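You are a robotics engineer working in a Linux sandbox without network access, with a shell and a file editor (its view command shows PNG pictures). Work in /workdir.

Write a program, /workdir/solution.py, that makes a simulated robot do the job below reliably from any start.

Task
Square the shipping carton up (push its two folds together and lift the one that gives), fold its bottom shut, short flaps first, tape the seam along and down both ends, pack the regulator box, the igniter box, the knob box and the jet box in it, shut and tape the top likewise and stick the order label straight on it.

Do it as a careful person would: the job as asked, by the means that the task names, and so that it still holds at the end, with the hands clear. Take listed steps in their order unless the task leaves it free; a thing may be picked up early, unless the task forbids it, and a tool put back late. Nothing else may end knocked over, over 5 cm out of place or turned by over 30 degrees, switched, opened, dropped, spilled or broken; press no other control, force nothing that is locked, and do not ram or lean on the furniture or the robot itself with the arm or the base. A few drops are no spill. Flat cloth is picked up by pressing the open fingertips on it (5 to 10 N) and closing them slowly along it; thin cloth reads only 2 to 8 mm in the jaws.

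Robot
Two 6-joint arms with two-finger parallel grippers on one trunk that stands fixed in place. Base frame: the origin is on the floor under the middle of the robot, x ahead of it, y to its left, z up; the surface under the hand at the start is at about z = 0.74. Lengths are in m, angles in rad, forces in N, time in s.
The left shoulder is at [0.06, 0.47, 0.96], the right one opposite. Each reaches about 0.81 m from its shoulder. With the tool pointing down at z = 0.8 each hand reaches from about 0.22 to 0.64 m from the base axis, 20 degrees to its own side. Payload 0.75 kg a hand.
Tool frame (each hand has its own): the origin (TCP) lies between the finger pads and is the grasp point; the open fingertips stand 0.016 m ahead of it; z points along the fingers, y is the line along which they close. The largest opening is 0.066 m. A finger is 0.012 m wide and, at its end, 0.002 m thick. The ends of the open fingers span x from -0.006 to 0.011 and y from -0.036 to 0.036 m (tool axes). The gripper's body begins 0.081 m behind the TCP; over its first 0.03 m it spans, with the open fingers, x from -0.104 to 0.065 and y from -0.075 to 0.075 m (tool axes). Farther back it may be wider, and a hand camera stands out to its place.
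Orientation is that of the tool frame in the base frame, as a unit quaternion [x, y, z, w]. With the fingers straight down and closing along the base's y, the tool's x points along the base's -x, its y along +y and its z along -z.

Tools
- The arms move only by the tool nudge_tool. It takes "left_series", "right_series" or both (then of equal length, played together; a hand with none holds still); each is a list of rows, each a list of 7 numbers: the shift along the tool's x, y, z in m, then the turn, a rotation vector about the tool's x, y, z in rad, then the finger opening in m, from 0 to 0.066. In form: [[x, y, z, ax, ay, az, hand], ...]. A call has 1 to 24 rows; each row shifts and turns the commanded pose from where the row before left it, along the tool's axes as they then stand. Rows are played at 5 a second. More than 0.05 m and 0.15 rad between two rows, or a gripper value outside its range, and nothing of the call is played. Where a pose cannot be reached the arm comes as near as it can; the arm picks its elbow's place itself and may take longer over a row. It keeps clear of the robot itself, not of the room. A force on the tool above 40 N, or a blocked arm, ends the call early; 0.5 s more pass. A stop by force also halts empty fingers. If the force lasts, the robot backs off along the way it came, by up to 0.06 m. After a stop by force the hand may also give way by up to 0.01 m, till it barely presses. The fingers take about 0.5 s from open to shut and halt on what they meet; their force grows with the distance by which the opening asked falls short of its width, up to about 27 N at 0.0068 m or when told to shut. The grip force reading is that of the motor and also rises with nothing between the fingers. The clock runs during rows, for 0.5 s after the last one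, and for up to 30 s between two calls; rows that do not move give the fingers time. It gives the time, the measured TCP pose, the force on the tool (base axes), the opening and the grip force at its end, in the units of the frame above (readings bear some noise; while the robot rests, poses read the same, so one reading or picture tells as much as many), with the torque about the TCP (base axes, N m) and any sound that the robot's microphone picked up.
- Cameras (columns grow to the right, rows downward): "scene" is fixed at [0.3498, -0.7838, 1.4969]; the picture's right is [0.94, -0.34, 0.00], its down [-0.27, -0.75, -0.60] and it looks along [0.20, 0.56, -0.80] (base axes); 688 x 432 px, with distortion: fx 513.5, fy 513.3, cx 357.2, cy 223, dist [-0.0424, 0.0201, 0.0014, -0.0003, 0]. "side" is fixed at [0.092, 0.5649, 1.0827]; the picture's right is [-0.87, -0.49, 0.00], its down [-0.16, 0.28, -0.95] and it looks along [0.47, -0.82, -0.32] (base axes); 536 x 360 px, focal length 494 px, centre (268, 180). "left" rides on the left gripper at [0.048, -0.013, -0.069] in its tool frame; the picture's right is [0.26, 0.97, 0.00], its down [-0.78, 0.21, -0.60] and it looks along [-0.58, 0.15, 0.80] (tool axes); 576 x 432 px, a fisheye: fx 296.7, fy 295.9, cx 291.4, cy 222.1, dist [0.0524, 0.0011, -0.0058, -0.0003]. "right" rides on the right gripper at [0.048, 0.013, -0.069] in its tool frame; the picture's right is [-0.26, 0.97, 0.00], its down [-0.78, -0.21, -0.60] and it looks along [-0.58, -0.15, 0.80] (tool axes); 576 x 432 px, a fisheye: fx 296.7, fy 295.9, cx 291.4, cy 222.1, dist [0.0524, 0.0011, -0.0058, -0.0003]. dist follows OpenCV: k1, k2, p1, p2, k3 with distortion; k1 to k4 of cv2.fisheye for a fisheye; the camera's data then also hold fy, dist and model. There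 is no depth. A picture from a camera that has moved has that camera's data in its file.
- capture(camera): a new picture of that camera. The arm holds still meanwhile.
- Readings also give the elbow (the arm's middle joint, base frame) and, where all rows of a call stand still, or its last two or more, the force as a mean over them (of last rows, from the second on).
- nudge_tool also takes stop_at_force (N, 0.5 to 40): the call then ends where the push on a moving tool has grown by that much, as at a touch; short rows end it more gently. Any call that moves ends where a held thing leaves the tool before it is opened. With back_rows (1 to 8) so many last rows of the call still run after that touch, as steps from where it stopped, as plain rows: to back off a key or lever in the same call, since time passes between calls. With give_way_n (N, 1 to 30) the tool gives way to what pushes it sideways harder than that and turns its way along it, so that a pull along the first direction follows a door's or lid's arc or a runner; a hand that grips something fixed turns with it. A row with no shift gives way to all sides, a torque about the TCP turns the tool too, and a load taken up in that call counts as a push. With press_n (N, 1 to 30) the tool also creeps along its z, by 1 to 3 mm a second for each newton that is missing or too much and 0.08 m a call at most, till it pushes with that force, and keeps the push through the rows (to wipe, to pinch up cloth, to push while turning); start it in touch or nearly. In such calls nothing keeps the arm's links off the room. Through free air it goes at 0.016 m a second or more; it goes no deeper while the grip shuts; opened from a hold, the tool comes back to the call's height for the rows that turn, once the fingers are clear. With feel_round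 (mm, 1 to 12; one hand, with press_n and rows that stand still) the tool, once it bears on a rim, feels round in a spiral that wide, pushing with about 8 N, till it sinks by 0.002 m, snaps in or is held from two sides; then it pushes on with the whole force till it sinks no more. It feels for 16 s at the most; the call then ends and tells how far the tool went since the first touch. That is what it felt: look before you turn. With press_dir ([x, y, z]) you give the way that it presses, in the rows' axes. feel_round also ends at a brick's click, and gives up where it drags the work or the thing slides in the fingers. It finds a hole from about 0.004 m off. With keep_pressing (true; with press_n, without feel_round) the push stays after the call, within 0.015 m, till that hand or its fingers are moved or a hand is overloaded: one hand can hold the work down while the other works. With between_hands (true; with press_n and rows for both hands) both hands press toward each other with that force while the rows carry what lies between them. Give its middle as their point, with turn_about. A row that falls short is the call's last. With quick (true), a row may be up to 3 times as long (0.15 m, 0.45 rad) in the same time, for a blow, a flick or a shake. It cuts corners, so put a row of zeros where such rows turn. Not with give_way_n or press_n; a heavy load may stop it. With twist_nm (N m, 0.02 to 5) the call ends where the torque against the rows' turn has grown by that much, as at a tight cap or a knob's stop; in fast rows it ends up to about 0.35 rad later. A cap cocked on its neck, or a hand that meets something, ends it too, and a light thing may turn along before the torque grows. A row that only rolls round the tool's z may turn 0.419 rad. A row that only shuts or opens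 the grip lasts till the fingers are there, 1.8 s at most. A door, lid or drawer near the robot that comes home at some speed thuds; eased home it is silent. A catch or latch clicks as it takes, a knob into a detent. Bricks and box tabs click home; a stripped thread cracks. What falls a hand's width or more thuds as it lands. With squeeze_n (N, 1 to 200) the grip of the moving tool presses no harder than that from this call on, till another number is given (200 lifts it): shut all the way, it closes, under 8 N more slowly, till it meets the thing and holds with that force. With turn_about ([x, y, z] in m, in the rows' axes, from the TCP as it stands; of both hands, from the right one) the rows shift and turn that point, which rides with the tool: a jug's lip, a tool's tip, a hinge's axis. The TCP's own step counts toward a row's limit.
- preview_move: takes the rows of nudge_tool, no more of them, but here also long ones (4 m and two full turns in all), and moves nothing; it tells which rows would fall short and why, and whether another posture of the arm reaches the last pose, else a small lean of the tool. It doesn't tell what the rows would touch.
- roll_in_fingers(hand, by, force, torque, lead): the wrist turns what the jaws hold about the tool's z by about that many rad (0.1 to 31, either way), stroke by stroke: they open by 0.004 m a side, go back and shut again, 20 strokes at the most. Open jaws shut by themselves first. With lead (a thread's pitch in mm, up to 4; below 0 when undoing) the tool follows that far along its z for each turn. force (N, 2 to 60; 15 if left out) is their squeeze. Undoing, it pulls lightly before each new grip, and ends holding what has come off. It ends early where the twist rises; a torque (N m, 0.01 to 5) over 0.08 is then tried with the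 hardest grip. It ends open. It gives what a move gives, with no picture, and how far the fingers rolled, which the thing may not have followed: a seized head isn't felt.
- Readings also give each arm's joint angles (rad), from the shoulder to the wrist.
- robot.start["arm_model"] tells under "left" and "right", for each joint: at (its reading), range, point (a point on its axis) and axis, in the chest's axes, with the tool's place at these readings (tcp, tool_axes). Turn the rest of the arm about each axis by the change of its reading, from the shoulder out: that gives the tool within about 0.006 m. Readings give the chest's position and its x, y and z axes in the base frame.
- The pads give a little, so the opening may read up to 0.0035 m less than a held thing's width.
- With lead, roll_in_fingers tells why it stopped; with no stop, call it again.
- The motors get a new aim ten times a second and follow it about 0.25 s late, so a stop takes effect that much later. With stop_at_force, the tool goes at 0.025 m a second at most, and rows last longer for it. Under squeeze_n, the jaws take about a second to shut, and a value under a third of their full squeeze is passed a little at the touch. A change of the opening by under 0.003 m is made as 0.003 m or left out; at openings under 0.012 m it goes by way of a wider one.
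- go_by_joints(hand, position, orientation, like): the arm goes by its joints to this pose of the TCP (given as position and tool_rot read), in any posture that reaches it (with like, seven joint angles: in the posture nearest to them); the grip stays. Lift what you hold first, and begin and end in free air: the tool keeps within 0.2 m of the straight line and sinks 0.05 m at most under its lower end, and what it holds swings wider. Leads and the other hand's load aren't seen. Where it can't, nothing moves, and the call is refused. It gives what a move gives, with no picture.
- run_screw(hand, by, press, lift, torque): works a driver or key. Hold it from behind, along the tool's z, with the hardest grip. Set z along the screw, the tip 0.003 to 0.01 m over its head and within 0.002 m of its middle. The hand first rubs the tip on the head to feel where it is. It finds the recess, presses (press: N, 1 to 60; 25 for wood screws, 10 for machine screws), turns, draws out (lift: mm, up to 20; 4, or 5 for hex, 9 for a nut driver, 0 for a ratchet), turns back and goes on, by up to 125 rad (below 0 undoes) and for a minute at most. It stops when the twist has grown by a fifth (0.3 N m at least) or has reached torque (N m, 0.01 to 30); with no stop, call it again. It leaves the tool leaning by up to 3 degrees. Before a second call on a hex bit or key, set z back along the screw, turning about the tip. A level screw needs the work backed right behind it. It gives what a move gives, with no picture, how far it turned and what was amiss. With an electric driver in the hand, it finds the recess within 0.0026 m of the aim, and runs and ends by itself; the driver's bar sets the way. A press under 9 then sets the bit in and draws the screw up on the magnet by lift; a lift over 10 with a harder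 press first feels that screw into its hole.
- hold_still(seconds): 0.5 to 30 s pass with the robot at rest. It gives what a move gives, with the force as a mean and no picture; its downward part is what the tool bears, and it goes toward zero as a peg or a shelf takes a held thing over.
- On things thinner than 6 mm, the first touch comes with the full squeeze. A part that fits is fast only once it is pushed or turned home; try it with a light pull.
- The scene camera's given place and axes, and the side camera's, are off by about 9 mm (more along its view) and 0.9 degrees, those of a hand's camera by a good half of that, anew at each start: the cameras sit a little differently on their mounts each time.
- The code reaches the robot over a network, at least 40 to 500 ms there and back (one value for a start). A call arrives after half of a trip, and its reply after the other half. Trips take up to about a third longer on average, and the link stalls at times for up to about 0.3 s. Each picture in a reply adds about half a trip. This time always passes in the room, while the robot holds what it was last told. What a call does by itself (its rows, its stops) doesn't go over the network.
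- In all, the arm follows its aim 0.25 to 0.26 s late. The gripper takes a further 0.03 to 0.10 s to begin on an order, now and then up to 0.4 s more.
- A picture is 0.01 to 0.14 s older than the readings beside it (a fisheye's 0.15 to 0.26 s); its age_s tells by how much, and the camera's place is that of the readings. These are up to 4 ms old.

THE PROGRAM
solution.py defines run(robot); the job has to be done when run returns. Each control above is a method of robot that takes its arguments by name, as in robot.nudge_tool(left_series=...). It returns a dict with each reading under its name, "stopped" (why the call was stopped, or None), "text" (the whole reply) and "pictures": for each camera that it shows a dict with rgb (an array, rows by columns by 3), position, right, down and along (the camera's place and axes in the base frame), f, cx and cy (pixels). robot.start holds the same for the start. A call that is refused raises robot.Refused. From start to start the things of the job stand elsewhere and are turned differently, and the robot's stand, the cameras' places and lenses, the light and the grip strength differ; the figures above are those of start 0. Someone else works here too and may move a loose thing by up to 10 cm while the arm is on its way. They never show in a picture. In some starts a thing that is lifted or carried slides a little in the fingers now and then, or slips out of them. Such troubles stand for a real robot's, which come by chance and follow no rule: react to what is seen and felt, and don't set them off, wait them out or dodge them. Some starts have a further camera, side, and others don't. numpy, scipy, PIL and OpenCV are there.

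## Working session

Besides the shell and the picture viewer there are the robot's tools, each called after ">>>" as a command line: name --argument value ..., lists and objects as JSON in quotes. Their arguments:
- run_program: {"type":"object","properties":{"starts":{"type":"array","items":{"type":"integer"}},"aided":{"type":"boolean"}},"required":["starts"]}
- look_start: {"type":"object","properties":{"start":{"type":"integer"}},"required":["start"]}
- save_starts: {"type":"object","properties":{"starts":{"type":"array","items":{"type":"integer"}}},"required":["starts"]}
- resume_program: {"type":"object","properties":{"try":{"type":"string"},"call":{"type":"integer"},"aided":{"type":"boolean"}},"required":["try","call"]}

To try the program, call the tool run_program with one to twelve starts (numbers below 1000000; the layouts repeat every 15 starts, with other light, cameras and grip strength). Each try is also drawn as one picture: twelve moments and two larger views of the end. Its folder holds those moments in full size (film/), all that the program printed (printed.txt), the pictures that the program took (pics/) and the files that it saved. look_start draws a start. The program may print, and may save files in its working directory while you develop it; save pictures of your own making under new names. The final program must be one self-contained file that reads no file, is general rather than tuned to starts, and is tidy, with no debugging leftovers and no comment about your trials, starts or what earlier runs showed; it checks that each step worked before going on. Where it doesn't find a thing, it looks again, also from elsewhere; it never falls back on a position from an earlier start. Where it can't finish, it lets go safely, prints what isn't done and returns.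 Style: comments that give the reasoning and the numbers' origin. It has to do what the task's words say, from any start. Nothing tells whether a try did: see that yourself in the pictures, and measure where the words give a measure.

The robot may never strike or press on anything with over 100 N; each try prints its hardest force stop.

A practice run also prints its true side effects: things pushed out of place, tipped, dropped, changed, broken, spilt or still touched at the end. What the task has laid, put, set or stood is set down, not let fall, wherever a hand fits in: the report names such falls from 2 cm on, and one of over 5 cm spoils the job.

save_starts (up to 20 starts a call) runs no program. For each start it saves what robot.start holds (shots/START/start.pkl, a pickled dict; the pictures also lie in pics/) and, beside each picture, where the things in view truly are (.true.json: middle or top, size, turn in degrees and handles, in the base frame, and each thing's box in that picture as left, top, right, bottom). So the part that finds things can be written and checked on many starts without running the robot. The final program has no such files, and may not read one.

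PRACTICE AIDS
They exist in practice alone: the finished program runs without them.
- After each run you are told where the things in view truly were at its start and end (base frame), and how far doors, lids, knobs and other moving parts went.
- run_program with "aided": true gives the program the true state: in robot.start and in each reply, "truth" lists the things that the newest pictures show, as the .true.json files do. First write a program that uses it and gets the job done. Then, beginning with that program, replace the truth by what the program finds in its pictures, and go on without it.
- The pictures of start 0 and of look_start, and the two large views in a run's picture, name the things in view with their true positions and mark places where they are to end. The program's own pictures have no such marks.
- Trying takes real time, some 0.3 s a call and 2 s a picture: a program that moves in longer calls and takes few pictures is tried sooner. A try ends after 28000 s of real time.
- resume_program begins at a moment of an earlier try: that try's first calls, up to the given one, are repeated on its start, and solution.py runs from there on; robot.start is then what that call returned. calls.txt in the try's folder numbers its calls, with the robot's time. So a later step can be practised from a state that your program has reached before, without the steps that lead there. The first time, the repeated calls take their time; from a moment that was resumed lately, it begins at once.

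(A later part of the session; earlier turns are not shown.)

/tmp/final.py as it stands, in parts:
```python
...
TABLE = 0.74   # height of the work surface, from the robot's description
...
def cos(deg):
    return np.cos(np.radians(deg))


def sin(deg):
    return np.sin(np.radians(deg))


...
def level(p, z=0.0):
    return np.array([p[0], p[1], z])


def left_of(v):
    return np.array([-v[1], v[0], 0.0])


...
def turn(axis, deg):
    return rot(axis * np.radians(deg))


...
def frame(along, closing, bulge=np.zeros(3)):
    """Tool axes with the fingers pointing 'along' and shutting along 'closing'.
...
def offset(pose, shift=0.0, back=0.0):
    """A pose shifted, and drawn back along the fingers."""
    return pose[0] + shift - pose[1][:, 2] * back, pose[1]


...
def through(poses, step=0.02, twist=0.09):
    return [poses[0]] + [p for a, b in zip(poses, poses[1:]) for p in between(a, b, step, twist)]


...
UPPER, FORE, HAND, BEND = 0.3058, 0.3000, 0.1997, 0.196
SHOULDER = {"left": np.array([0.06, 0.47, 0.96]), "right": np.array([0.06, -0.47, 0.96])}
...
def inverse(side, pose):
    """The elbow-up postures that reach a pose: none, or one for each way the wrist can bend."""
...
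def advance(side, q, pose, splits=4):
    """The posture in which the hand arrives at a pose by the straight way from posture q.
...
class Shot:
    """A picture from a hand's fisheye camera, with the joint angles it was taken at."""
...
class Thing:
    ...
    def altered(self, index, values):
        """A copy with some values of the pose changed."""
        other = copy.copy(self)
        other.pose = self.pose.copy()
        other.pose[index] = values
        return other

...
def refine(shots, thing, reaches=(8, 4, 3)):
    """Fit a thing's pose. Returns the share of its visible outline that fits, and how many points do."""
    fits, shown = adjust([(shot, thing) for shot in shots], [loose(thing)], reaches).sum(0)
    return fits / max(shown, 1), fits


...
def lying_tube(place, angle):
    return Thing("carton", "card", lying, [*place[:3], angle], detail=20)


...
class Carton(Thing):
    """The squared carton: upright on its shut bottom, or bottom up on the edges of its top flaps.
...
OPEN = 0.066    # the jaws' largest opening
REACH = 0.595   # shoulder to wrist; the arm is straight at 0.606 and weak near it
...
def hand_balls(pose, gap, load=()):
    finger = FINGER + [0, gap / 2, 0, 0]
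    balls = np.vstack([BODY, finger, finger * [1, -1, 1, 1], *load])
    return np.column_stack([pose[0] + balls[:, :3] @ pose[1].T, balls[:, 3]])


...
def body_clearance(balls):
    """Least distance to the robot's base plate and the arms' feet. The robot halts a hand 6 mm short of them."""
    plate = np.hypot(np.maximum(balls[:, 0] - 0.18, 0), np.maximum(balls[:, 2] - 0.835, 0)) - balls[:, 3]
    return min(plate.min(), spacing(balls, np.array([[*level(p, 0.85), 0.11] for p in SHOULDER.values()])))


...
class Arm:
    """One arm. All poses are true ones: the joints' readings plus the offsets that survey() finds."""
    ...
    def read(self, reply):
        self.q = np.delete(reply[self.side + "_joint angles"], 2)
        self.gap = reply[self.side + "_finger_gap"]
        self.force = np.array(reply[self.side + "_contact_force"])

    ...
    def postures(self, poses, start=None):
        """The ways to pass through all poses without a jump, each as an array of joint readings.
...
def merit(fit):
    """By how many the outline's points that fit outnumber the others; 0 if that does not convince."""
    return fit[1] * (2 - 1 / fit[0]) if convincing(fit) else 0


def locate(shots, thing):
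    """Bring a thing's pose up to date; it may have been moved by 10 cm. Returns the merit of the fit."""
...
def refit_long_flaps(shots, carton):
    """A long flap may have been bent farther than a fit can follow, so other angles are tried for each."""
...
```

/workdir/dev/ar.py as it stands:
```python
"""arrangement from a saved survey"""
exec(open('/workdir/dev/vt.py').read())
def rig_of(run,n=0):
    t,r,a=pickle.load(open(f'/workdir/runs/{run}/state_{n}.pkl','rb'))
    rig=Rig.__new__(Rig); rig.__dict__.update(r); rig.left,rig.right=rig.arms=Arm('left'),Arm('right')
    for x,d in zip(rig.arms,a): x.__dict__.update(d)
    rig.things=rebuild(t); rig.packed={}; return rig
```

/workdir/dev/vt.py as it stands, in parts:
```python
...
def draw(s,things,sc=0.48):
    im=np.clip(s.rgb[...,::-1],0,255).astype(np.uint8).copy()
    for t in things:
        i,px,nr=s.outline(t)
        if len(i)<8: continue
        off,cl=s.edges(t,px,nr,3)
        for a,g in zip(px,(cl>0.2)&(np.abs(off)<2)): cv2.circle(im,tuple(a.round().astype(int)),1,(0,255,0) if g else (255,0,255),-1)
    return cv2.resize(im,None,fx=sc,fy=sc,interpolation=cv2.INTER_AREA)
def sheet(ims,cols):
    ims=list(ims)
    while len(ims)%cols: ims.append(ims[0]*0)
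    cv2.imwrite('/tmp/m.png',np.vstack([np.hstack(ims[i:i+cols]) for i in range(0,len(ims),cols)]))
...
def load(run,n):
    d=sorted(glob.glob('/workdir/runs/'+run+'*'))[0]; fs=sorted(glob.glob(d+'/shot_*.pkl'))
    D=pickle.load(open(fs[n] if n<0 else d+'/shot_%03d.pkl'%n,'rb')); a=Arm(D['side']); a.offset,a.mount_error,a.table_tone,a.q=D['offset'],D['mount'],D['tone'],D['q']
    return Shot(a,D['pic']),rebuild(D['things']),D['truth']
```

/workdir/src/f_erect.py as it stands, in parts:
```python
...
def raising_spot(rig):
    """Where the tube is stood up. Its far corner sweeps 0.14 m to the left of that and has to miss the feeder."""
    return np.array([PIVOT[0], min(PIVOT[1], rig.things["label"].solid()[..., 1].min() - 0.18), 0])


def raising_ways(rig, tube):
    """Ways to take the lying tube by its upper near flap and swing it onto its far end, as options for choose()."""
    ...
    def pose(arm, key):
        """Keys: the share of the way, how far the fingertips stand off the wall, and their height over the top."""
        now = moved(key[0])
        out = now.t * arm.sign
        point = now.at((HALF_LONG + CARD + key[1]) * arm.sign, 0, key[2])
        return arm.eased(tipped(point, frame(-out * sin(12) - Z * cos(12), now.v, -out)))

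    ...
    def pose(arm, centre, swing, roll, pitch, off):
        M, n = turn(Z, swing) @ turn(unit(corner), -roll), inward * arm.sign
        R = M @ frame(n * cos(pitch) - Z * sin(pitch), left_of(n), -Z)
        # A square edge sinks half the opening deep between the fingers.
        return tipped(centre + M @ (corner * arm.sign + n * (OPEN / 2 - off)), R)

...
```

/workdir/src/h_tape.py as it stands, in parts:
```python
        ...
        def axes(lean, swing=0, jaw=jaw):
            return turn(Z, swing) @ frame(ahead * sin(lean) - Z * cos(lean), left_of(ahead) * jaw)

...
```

```bash
cd /workdir && cat > dev/raw.py <<'EOF'
"""shots of a run without debug files, with the calibration of a debug run on the same start"""
exec(open('/workdir/dev/vt.py').read())
from PIL import Image
def raw(run,name,cal):
    side=name.split('_')[1]
    for f in sorted(glob.glob(f'/workdir/runs/{cal}/shot_*.pkl'))[::-1]:
        D=pickle.load(open(f,'rb'))
        if D['side']==side: break
    a=Arm(side); a.offset,a.mount_error,a.table_tone,a.q=D['offset'],D['mount'],D['tone'],D['q']
    m=Shot(a,D['pic']).mount
    pic=json.load(open(f'/workdir/runs/{run}/pics/{name}.json')); pic['rgb']=np.array(Image.open(f'/workdir/runs/{run}/pics/{name}.png').convert('RGB'))
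    U,_,V=np.linalg.svd(np.column_stack([pic[k] for k in ('right','down','along')])); R=U@V@m[1].T
    a.q=[q for q in inverse(side,(pic['position']-R@m[0],R)) if q[4]>0][0]
    return Shot(a,pic)
EOF
cat > /tmp/t.py <<'EOF'
exec(open('/workdir/dev/raw.py').read())
ims=[]
for a,b in ((152,155),(170,173),(188,191)):
    shots=[raw('114_start1009',f'{a}_left','115_start1009'),raw('114_start1009',f'{b}_right','115_start1009')]
    c=Carton(False,(0.405,-0.12),89); print(locate(shots,c),c.pose)
    for index in (4,6):
        o=[c]+[c.altered(index,a) for a in range(-60,61,15)]
        print(index,[(round(merit(refine(shots,x,(6,3)))),round(x.pose[index])) for x in o])
    c=refit_long_flaps(shots,c); print(c.pose); ims+=[draw(s,[c],0.7) for s in shots]
sheet(ims,2)
EOF
python3 /tmp/t.py
```

```text
0 [ 0.405 -0.12  89.    90.     0.     0.     0.     0.   ]
4 [(0, 2), (0, -58), (0, -46), (0, -29), (0, -14), (0, 2), (0, 16), (0, 30), (0, 45), (0, 60)]
6 [(73, 3), (76, -60), (62, -45), (76, -29), (78, -12), (72, 3), (102, 15), (105, 30), (105, 45), (113, 60)]
[ 0.403 -0.118 89.23  89.354  1.523  0.953 30.261  2.18 ]
0 [ 0.405 -0.12  89.    90.     0.     0.     0.     0.   ]
4 [(0, 2), (0, -59), (0, -45), (0, -30), (0, -14), (0, 2), (0, 15), (0, 31), (0, 45), (0, 60)]
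6 [(0, 3), (94, -60), (72, -45), (83, -29), (91, -13), (0, 2), (71, 15), (0, 30), (73, 45), (71, 60)]
[  0.403  -0.118  89.245  89.605   1.209   0.554 -60.      1.964]
88.99999999999997 [ 0.404 -0.118 89.158 89.532  2.172 -0.626  0.901  1.994]
4 [(85, 2), (0, -60), (0, -44), (0, -29), (0, -14), (90, 2), (0, 15), (0, 30), (0, 45), (0, 60)]
6 [(90, 3), (85, -60), (0, -45), (0, -30), (79, -12), (95, 0), (103, 15), (104, 30), (109, 45), (107, 60)]
[ 0.404 -0.118 88.978 89.766  2.191 -0.929  6.565  2.161]
```

```bash
cd /workdir && cat > /tmp/t2.py <<'EOF'
exec(open('/workdir/dev/ar.py').read())
rig=rig_of('115_start1000',2)
print(rig.things['carton'].pose, raising_spot(rig))
for c in (-98,-94,-90,-84,-78,-72):
    print('course',c)
    for y in np.arange(-0.08,-0.28,-0.02):
        print(f'{y:.2f}',' '.join(str(sum(bool(rig.right.postures(through(w,0.03,0.15))) for _,w,_ in raising_ways(rig,lying_tube((x,y,c),93)))) for x in np.arange(0.37,0.52,0.015)))
EOF
python3 /tmp/t2.py; ls runs | tr '\n' ' ' | cut -c1-900; du -sh runs; df -h . | tail -1
```

```text
[  0.446  -0.169 -93.571  92.802] [ 0.405 -0.12   0.   ]
course -98
-0.08 0 0 0 0 0 0 0 0 0 0 0
-0.10 0 0 0 0 0 0 0 0 0 0 0
-0.12 0 0 0 0 0 0 0 0 0 0 0
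-0.14 0 0 0 0 0 0 0 0 0 1 3
-0.16 0 0 0 0 0 0 0 0 1 3 2
-0.18 0 0 0 0 0 0 1 2 3 2 2
-0.20 0 0 0 0 0 1 2 2 1 2 2
-0.22 0 0 0 0 1 2 2 2 2 2 2
-0.24 0 0 0 0 0 0 1 2 2 2 3
-0.26 0 0 0 0 0 0 0 1 3 3 3
course -94
-0.08 0 0 0 0 0 0 0 0 1 2 2
-0.10 0 0 0 0 0 0 1 2 2 2 1
-0.12 0 0 0 0 0 1 2 1 2 1 2
-0.14 0 0 0 0 2 2 1 1 1 2 2
-0.16 0 0 0 2 1 1 1 1 2 2 2
-0.18 0 0 2 0 0 1 1 2 2 2 2
-0.20 0 0 0 0 1 2 2 2 2 2 3
-0.22 0 0 0 0 0 1 2 2 3 3 3
-0.24 0 0 0 0 0 0 1 3 3 4 4
-0.26 0 0 0 0 0 0 1 3 4 4 4
course -90
-0.08 0 0 0 2 0 0 0 1 1 2 2
-0.10 0 1 2 0 0 0 1 1 2 2 2
-0.12 2 2 0 0 0 1 1 2 2 2 2
-0.14 2 0 0 0 1 1 2 2 2 2 3
-0.16 0 0 0 1 1 2 2 2 2 3 3
-0.18 0 0 0 1 2 2 2 2 3 3 4
-0.20 0 0 0 0 1 2 3 3 3 4 6
-0.22 0 0 0 0 0 1 3 4 6 6 4
-0.24 0 0 0 0 0 1 3 4 5 4 5
-0.26 0 0 0 0 0 0 1 3 5 5 5
course -84
-0.08 0 0 0 1 2 2 2 2 3 3 4
-0.10 0 0 1 2 2 2 2 2 3 5 5
-0.12 0 1 1 2 2 2 3 4 5 5 4
-0.14 0 1 2 2 2 3 5 5 4 4 4
-0.16 0 0 1 2 3 5 5 4 4 4 4
-0.18 0 0 0 1 4 4 4 4 4 5 5
-0.20 0 0 0 0 1 3 4 4 5 5 5
-0.22 0 0 0 0 1 3 4 5 5 6 6
-0.24 0 0 0 0 1 2 4 5 6 6 6
-0.26 0 0 0 0 1 2 3 5 5 6 6
course -78
-0.08 2 2 3 4 3 3 4 4 4 4 5
-0.10 2 4 4 3 3 4 4 4 4 5 5
-0.12 3 4 3 3 4 4 4 4 5 5 5
-0.14 1 2 3 4 4 4 4 5 5 5 6
-0.16 0 1 3 3 4 4 5 5 6 6 6
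-0.18 0 0 1 3 4 5 5 6 6 7 6
-0.20 0 0 1 2 3 5 5 6 6 6 7
-0.22 0 0 0 2 3 4 5 6 7 7 7
-0.24 0 0 0 2 2 3 6 6 7 8 8
-0.26 0 0 1 2 2 3 5 6 7 8 8
course -72
-0.08 3 3 4 4 4 5 5 5 6 7 6
-0.10 3 4 4 4 4 5 5 6 6 6 6
-0.12 3 4 4 4 5 5 7 6 6 6 7
-0.14 1 3 5 5 6 6 6 6 6 7 7
-0.16 1 2 4 5 5 6 6 6 7 7 8
-0.18 0 1 3 4 5 6 7 7 7 8 8
-0.20 0 1 2 3 5 6 7 8 8 8 8
-0.22 0 1 2 3 4 6 7 7 8 8 8
-0.24 0 2 2 3 4 5 7 7 8 9 10
-0.26 1 2 2 3 4 5 7 8 9 10 9
002_start4 003_start4 004_start4 005_start8 006_start8 007_start8 008_start8 009_start8 010_start8 011_start8 012_start8 013_start8 014_start8 015_start8 016_start8 017_start8 018_start8 019_start8 020_start8 021_start8 022_start8 023_start8 024_start8 025_start8 026_start8 027_start8 028_start8 029_start8 030_start8 031_start8 032_start8 033_start8 034_start8 035_start8 036_start8 037_start8 038_start8 039_start8 040_start8 041_start8 042_start8 043_start8 044_start8 045_start8 046_start8 047_start8 048_start8 049_start8 050_start8 051_start8 052_start8 053_start8 054_start8 055_start8 056_start8 057_start8 058_start8 059_start8 060_start20 060_start3 060_start8 061_start0 061_start1 061_start2 061_start3 061_start4 061_start5 061_start6 061_start7 062_start10 062_start11 062_start12 062_start13 062_start14 062_start8 062_start9 063_start12 063_start13 063_start3 063_start8 064_start0 0
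9.8G	runs
/dev/vda        252G   12G   70G  14% /
```

```bash
cd /workdir && cat > /tmp/t2.py <<'EOF'
exec(open('/workdir/dev/ar.py').read())
rig=rig_of('115_start1000',2); arm=rig.right
def ways(rig, tube, pitches, yaws, swings=(0,)):
    u, angle = tube.axes[:, 0], tube.pose[3]
    v, w, origin = left_of(u), u * cos(angle) + Z * sin(angle), tube.centre + Z * 0.002
    middle, grip, spot = origin + w * 0.084, origin + w * 0.168 - v * 0.118, raising_spot(rig)
    corners = np.array([origin + v * 0.136, origin - v * 0.136, origin + v * 0.136 + w * 0.168]) - middle
    for pitch, yaw, swing in product(pitches, yaws, swings):
        R, poses = frame(v * cos(yaw) - u * sin(yaw), Z, u), []
        for tip in range(0, 91, 10):
            S=turn(Z,swing*tip/90); M = S@turn(-u, tip)
            centre = level(middle + (spot - middle) * tip / 90, TABLE - (corners @ M[2]).min() + 0.03 * sin(2 * tip))
            poses.append((centre + M @ (grip - middle) + Z * 0.002 * cos(2 * tip), S@turn(-u, max(pitch, tip)) @ R))
        yield (pitch,yaw,swing),[offset(poses[0], Z * 0.08, 0.05), offset(poses[0], back=0.05)] + poses
def why(poses):
    if np.linalg.norm(offset(poses[1], back=HAND)[0] - SHOULDER["right"]) <= 0.15: return 'self'
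    P=through(poses,0.03,0.15)
    if max(np.linalg.norm(p - R[:, 2] * HAND - SHOULDER['right']) for p, R in P)>REACH: return 'far'
    b=[i for i,(p,R) in enumerate(P) if p[0] < 0.36 and body_clearance(hand_balls((p, R), OPEN)) < 0.014]
    if b: return f'body{b[0]}'
    if arm.postures(P): return 'OK'
    r=[]
    for q in inverse('right',P[0]):
        for i,p in enumerate(P):
            q2=advance('right',q,p)
            if q2 is None: r.append(f'j{i}/{len(P)}:{q.round(1)}'); break
            q=q2
        else: r.append('range')
    return ' '.join(r)
if __name__=='__main__':
  for k,p in ways(rig,lying_tube((0.43,-0.17,-96),93),(14,22,32,42),(5,15,25,35,45,55,65)): print(k,why(p))
EOF
python3 /tmp/t2.py
```

```text
(14, 5, 0) j13/24:[ 1.1  0.1  1.8 -1.   1.1 -3.1] j21/24:[ 0.8  0.4  1.1  3.  -1.4 -0.7]
(14, 15, 0) j13/24:[ 1.1 -0.   1.9 -1.1  0.8 -3. ] j19/24:[ 0.8  0.2  1.4  3.  -1.1 -0.7]
(14, 25, 0) j13/24:[ 1.  -0.1  2.1 -1.1  0.6 -3. ] j18/24:[ 0.8  0.1  1.6  3.  -0.8 -0.8]
(14, 35, 0) j13/24:[ 0.9 -0.2  2.1 -1.3  0.3 -2.9] j16/24:[ 0.8 -0.1  1.9  3.  -0.5 -0.8]
(14, 45, 0) j13/24:[ 0.8 -0.2  2.2 -2.3  0.1 -1.9] j13/24:[ 0.8 -0.2  2.2  0.9 -0.1  1.2]
(14, 55, 0) j3/24:[ 1.   0.   2.8 -3.1  1.1 -1.4] j13/24:[ 0.7 -0.2  2.3 -0.9 -0.3  2.9]
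(14, 65, 0) OK
(22, 5, 0) j13/24:[ 1.1  0.1  1.8 -1.   1.1 -3.1] j21/24:[ 0.8  0.4  1.1  3.  -1.4 -0.7]
(22, 15, 0) j13/24:[ 1.1 -0.   1.9 -1.1  0.8 -3. ] j19/24:[ 0.8  0.2  1.4  3.  -1.1 -0.7]
(22, 25, 0) j13/24:[ 1.  -0.1  2.1 -1.1  0.6 -3. ] j18/24:[ 0.8  0.1  1.6  3.  -0.8 -0.8]
(22, 35, 0) j13/24:[ 0.9 -0.2  2.1 -1.3  0.3 -2.9] j16/24:[ 0.8 -0.1  1.9  3.  -0.5 -0.8]
(22, 45, 0) j13/24:[ 0.8 -0.2  2.2 -2.3  0.1 -1.9] j13/24:[ 0.8 -0.2  2.2  0.9 -0.1  1.2]
(22, 55, 0) j13/24:[ 0.7 -0.2  2.3 -0.9 -0.3  2.9]
(22, 65, 0) OK
(32, 5, 0) j12/24:[ 1.2  0.1  1.9 -1.1  1.1 -2.9] j21/24:[ 0.8  0.4  1.1  3.  -1.4 -0.7]
(32, 15, 0) j12/24:[ 1.1 -0.   2.  -1.2  0.8 -2.9] j19/24:[ 0.8  0.2  1.4  3.  -1.1 -0.7]
(32, 25, 0) j13/24:[ 1.  -0.1  2.  -1.1  0.6 -3. ] j18/24:[ 0.8  0.1  1.6  3.  -0.8 -0.8]
(32, 35, 0) j13/24:[ 0.9 -0.2  2.1 -1.2  0.3 -3. ] j16/24:[ 0.8 -0.1  1.9  3.  -0.5 -0.8]
(32, 45, 0) j13/24:[ 0.8 -0.2  2.2 -2.1  0.1 -2.1] j13/24:[ 0.8 -0.2  2.2  1.  -0.1  1.1]
(32, 55, 0) j3/24:[ 0.9 -0.2  2.7  3.   0.7 -1. ] j13/24:[ 0.7 -0.2  2.3 -0.9 -0.3  2.9]
(32, 65, 0) OK
(42, 5, 0) j10/23:[ 1.2  0.1  1.9 -0.9  1.  -3. ] j20/23:[ 0.8  0.4  1.1  3.  -1.4 -0.7]
(42, 15, 0) j10/23:[ 1.1 -0.   2.  -1.   0.8 -3. ] j18/23:[ 0.8  0.2  1.4  3.  -1.1 -0.7]
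(42, 25, 0) j11/23:[ 1.  -0.1  2.1 -1.   0.6 -3. ] j17/23:[ 0.8  0.1  1.6  3.  -0.8 -0.8]
(42, 35, 0) j11/23:[ 1.  -0.2  2.2 -1.1  0.3 -3. ] j15/23:[ 0.8 -0.1  1.9  3.  -0.5 -0.8]
(42, 45, 0) j11/23:[ 0.9 -0.2  2.3 -2.4  0.  -1.7] j11/23:[ 0.9 -0.2  2.3  0.7 -0.   1.4]
(42, 55, 0) OK
(42, 65, 0) OK
```

```bash
cd /workdir; ls; ls dev src; wc -l src/*.py; ls runs | tail -20
```

```text
__pycache__
dev
pics
runs
shots
solution.py
src
start0
dev:
L.py
all.py
ar.py
build
cal1.pkl
cal1.py
cal2.py
cal3.py
cal4.py
cal5.py
cam0.py
cfg
crop
drop1.py
e1.py
e10.py
e11.py
e12.py
e13.py
e14.py
e15.py
e16.py
e17.py
e18.py
e19.py
e2.py
e20.py
e21.py
e22.py
e23.py
e24.py
e25.py
e26.py
e27.py
e28.py
e29.py
e3.py
e30.py
e31.py
e32.py
e33.py
e34.py
e3b.py
e3c.py
e4.py
e5.py
e6.py
e7.py
e8.py
e9.py
ed.py
edges.json
final_114.py
gl
gla.py
gm1.py
gs.py
gun0.py
ih.py
lg
lib0.py
lib1.py
map1.py
mc.py
mc2.py
mc3.py
mk
mk2.py
mock.py
mont.py
pk1.py
pk2.py
pm
raw.py
s1.py
scan.py
sf.py
ss.py
steps0.py
stow0.py
strip
sum
sv.py
sv1.py
sv2.py
sw.py
top.py
tp.py
tr.py
truths.pk
vis0.py
vt.py
x1.py
x2.py

src:
a_head.py
b_vision.py
c_models.py
d_motion.py
e_survey.py
f_erect.py
g_flaps.py
h_tape.py
i_boxes.py
j_label.py
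y_run.py
   173 src/a_head.py
   320 src/b_vision.py
   149 src/c_models.py
   409 src/d_motion.py
   167 src/e_survey.py
   313 src/f_erect.py
   162 src/g_flaps.py
   339 src/h_tape.py
   300 src/i_boxes.py
    78 src/j_label.py
    60 src/y_run.py
  2470 total
111_start53
111_start54
111_start60
112_start48
113_start48
114_start1000
114_start1001
114_start1002
114_start1003
114_start1004
114_start1005
114_start1006
114_start1007
114_start1008
114_start1009
114_start1010
114_start1011
115_start1000
115_start1003
115_start1009
```

```bash
cd /workdir; cat src/e_survey.py
```

```text
# ------------------------------------------------------- finding the things

# Places of the camera, what it looks at and the hand's roll. They cover the table and
# differ much in the wrist's three angles, whose offsets could not be told apart otherwise.
VIEWS = {"right": [((0.36, -0.30, 1.18), (0.46, -0.24), -70), ((0.44, -0.50, 1.15), (0.53, -0.55), 0),
                   ((0.50, -0.60, 1.06), (0.47, -0.40), -110), ((0.28, -0.55, 1.04), (0.50, -0.42), 40),
                   ((0.48, -0.34, 1.10), (0.45, -0.26), 110), ((0.36, -0.10, 1.08), (0.45, -0.25), 160),
                   ((0.38, -0.12, 1.08), (0.45, 0.04), 0)],
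         "left": [((0.36, 0.20, 1.16), (0.47, 0.13), 40), ((0.50, 0.34, 1.06), (0.46, 0.12), 100),
                  ((0.28, 0.32, 1.04), (0.47, 0.13), -30), ((0.48, 0.20, 1.10), (0.45, 0.10), -110),
                  ((0.34, 0.04, 1.08), (0.45, 0.12), -160), ((0.35, 0.04, 1.10), (0.45, -0.16), 20),
                  ((0.48, 0.12, 1.05), (0.45, -0.10), 70)]}
BOX_ZONE = (0.24, 0.72, -0.2, 0.45)   # x from, to and y from, to: the table's left part, as far as a hand reaches


def wanted():
    """The things of the job, each with the zone to search."""
    label = Thing("label", "paper", label_shape, [0, 0, 0], LABEL_Z, bulk=FEEDER)
    return [(flat_carton(), (0.25, 0.8, -0.6, 0.1)), *[(Box(name), BOX_ZONE) for name in BOXES],
            (label, (0.42, 0.78, -0.08, 0.42)), (Gun(), (0.3, 0.8, -0.85, -0.3))]


def convincing(fit):
    """Labels on the boxes and shadows spoil up to a third of a true outline."""
    return fit[0] > 0.6 and fit[1] > 25


def survey(rig):
    """Look over the table with both hands, find the things and calibrate the arms on them.
    While anything is missing, the round is repeated from other places."""
    shots, missing = [], wanted()
    rig.rest(rig.left)
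    for shift in (np.zeros(3), np.array([0.04, 0.06, 0.04]), np.array([0, -0.08, 0.04])):
        for arm in (rig.right, rig.left):
            for eye, target, roll in VIEWS[arm.side]:
                shot = rig.view(arm, eye + shift, level(target + shift[:2], TABLE), roll)
                known = list(rig.things.values())
                if known and align(shot, known):
                    shots.append(shot)
                    calibrate(shots, known, 0.01)
                for entry in list(missing):
                    if convincing(find([shot], *entry)):
                        rig.things[entry[0].name] = entry[0]
                        missing.remove(entry)
                if rig.things and not known:
                    shots.append(shot)
            rig.rest(arm)
        if not rig.things:
            continue
        for thing in rig.things.values():   # A first sighting may have shown only part of it.
            locate(shots, thing)
        for slack in (0.01, 0.003, 0.001):
            calibrate(shots, list(rig.things.values()), slack)
        for shot in shots:
            shot.slack[:] = 0
        tally = calibrate(shots, list(rig.things.values()), 0)
        log("survey", [np.degrees(a.offset).round(1) for a in rig.arms], (tally[..., 0].sum(1) / np.maximum(tally[..., 1].sum(1), 1)).round(1), tally.sum(0).tolist())  #D
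        # What fits badly in most shots was mistaken, or has been moved meanwhile.
        for thing, (fits, shown) in zip(list(rig.things.values()), tally.sum(0)):
            if fits < 0.5 * shown:
                missing += [entry for entry in wanted() if entry[0].name == rig.things.pop(thing.name, thing).name]
        for entry in list(missing):
            if convincing(find(shots[-14:], *entry)):
                rig.things[entry[0].name] = entry[0]
                missing.remove(entry)
        if not missing:
            rig.front, rig.edge = table_edges(shots)
            log('edges', rig.front, rig.edge)  #D
            # Racks on the neighbouring bench stand 0.124 high, from 0.07 beyond the edge.
            racks = cuboid((0.3, rig.edge + 0.07, TABLE), (0.7, rig.edge + 0.3, TABLE + 0.124))
            rig.fixed = np.array([ROOM[0], find_board(shots), *racks])
            return
    raise Trouble("not found: " + ", ".join(entry[0].name for entry in missing))


def poll(shots, colour, points):
    """For each point: in what share of the shots that show it, it has a colour."""
    pixels = [shot.pixels(points) for shot in shots]
    return (sum(sample(shot.colour(colour), p) for shot, p in zip(shots, pixels))
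            / (sum(sample(shot.lit, p) for shot, p in zip(shots, pixels)) + 0.1))


def table_edges(shots):
    """Where the table's colour ends toward the robot and toward the neighbouring bench."""
    def end(points):
        return points[0, np.cumsum(np.percentile(poll(shots, "table", points), 80, axis=0) - 0.4).argmax()]
    return (end(grid(np.arange(0.34, 0.18, -0.004), np.arange(-0.5, 0.22, 0.01), TABLE).swapaxes(0, 1))[0],
            end(grid(np.arange(0.32, 0.7, 0.01), np.arange(0.2, 0.55, 0.004), TABLE))[1])


def find_board(shots):
    """The instruction board's foot is the line on the table with paper behind it and none before it."""
    places = np.array(list(product(np.arange(0.62, 0.86, 0.008), np.arange(-0.4, -0.1, 0.02), range(-24, 25, 3))))
    ahead = np.array([heading(course) for course in places[:, 2]])[:, None] * 0.008
    foot = np.array([np.linspace(*board(*place)[:2], 15) for place in places])
    contrast = (poll(shots, "paper", foot + ahead) - poll(shots, "paper", foot - ahead)).mean(1)
    log("board", places[contrast.argmax()], contrast.max())  #D
    return board(*places[contrast.argmax()]) if contrast.max() > 0.3 else ROOM[1]


def merit(fit):
    """By how many the outline's points that fit outnumber the others; 0 if that does not convince."""
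    return fit[1] * (2 - 1 / fit[0]) if convincing(fit) else 0


def locate(shots, thing):
    """Bring a thing's pose up to date; it may have been moved by 10 cm. Returns the merit of the fit."""
    start = thing.pose.copy()
    best = refine(shots, thing, (12, 8, 4, 3)), thing.pose.copy()
    if best[0][0] < 0.8:   # The zone is those 10 cm and the five steps that seek() goes.
        thing.pose = start.copy()
        x, y = start[:2] + thing.faces().mean((0, 1))[:2] - thing.centre[:2]
        fit = find(shots, thing, (x - 0.16, x + 0.16, y - 0.16, y + 0.16))
        best = max(best, (fit, thing.pose), key=lambda b: b[0][0] * b[0][1])
    thing.pose = best[1] if convincing(best[0]) else start
    log("   locate", thing.name, np.round(best[0], 2), thing.pose, "moved", (thing.pose - start)[:3] * [1000, 1000, 1])  #D
    return merit(best[0])


def confirm(rig, arm, thing):
    """A last look from just above a thing, before it is touched. It takes out what the arm's calibration leaves.
    From this near, glare may hide two thirds of an outline; the rest does if the thing has not moved."""
    planned, shots = thing.pose.copy(), [rig.look(arm)]
    limit = 0.02 if locate(shots, thing) else 0.006 * (np.array(refine(shots, thing)) > (0.25, 12)).all()
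    if np.linalg.norm(thing.pose[:2] - planned[:2]) >= limit:
        raise Trouble(f"the {thing.name} is not where it was")
    thing.pose[2] = planned[2] + wrap(thing.pose[2] - planned[2], getattr(thing, "symmetry", 360))


def sight(rig, arm, thing):
    """Look at a thing from above, and from other sides if it is not seen from there."""
    middle, shots = thing.faces().mean((0, 1)), []
    toward = unit(level(SHOULDER[arm.side] - middle))
    views = (0.07, 0, 0.3, 0), (0.05, 0.1, 0.36, 90), (0.1, -0.12, 0.34, -90), (0, 0, 0.4, 170)
    for back, aside, height, roll in views:
        shots.append(rig.view(arm, middle + toward * back + left_of(toward) * aside + Z * height, middle, roll))
        if locate(shots[-1:], thing) or len(shots) > 1 and locate(shots, thing):
            return shots[-1]
    raise Trouble(f"the {thing.name} is not to be seen")


def refit_long_flaps(shots, carton):
    """A long flap may have been bent farther than a fit can follow, so other angles are tried for each."""
    for index in (4, 6):
        options = [carton] + [carton.altered(index, angle) for angle in range(-60, 61, 15)]
        merits = [merit(refine(shots, option, (6, 3))) * (1.1 if option is carton else 1) for option in options]
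        carton = options[np.argmax(merits)]
    return carton


def examine(rig, *guesses):
    """Look at the opened carton from both sides, and again from elsewhere if need be.
    Of some guesses at its state, the one that fits best is taken as the carton. Returns it and the shots."""
    middle = guesses[0].faces().mean((0, 1))
    for back, aside, height in ((0.1, 0.24, 0.27), (0.16, 0.2, 0.33), (0.02, 0.28, 0.3)):
        shots = [rig.view(arm, middle + [-back, aside * arm.sign, height], middle) for arm in rig.arms]
        scores = [locate(shots, guess) for guess in guesses]
        log("   scores", np.round(scores))  #D
        if max(scores):
            carton = guesses[np.argmax(scores)]
            rig.things["carton"] = refit_long_flaps(shots, carton) if isinstance(carton, Carton) else carton
            log("   flaps", rig.things["carton"].pose[3:].round())  #D
            rig.state("truth")  #D
            return rig.things["carton"], shots
    raise Trouble("the carton is not to be made out")
```

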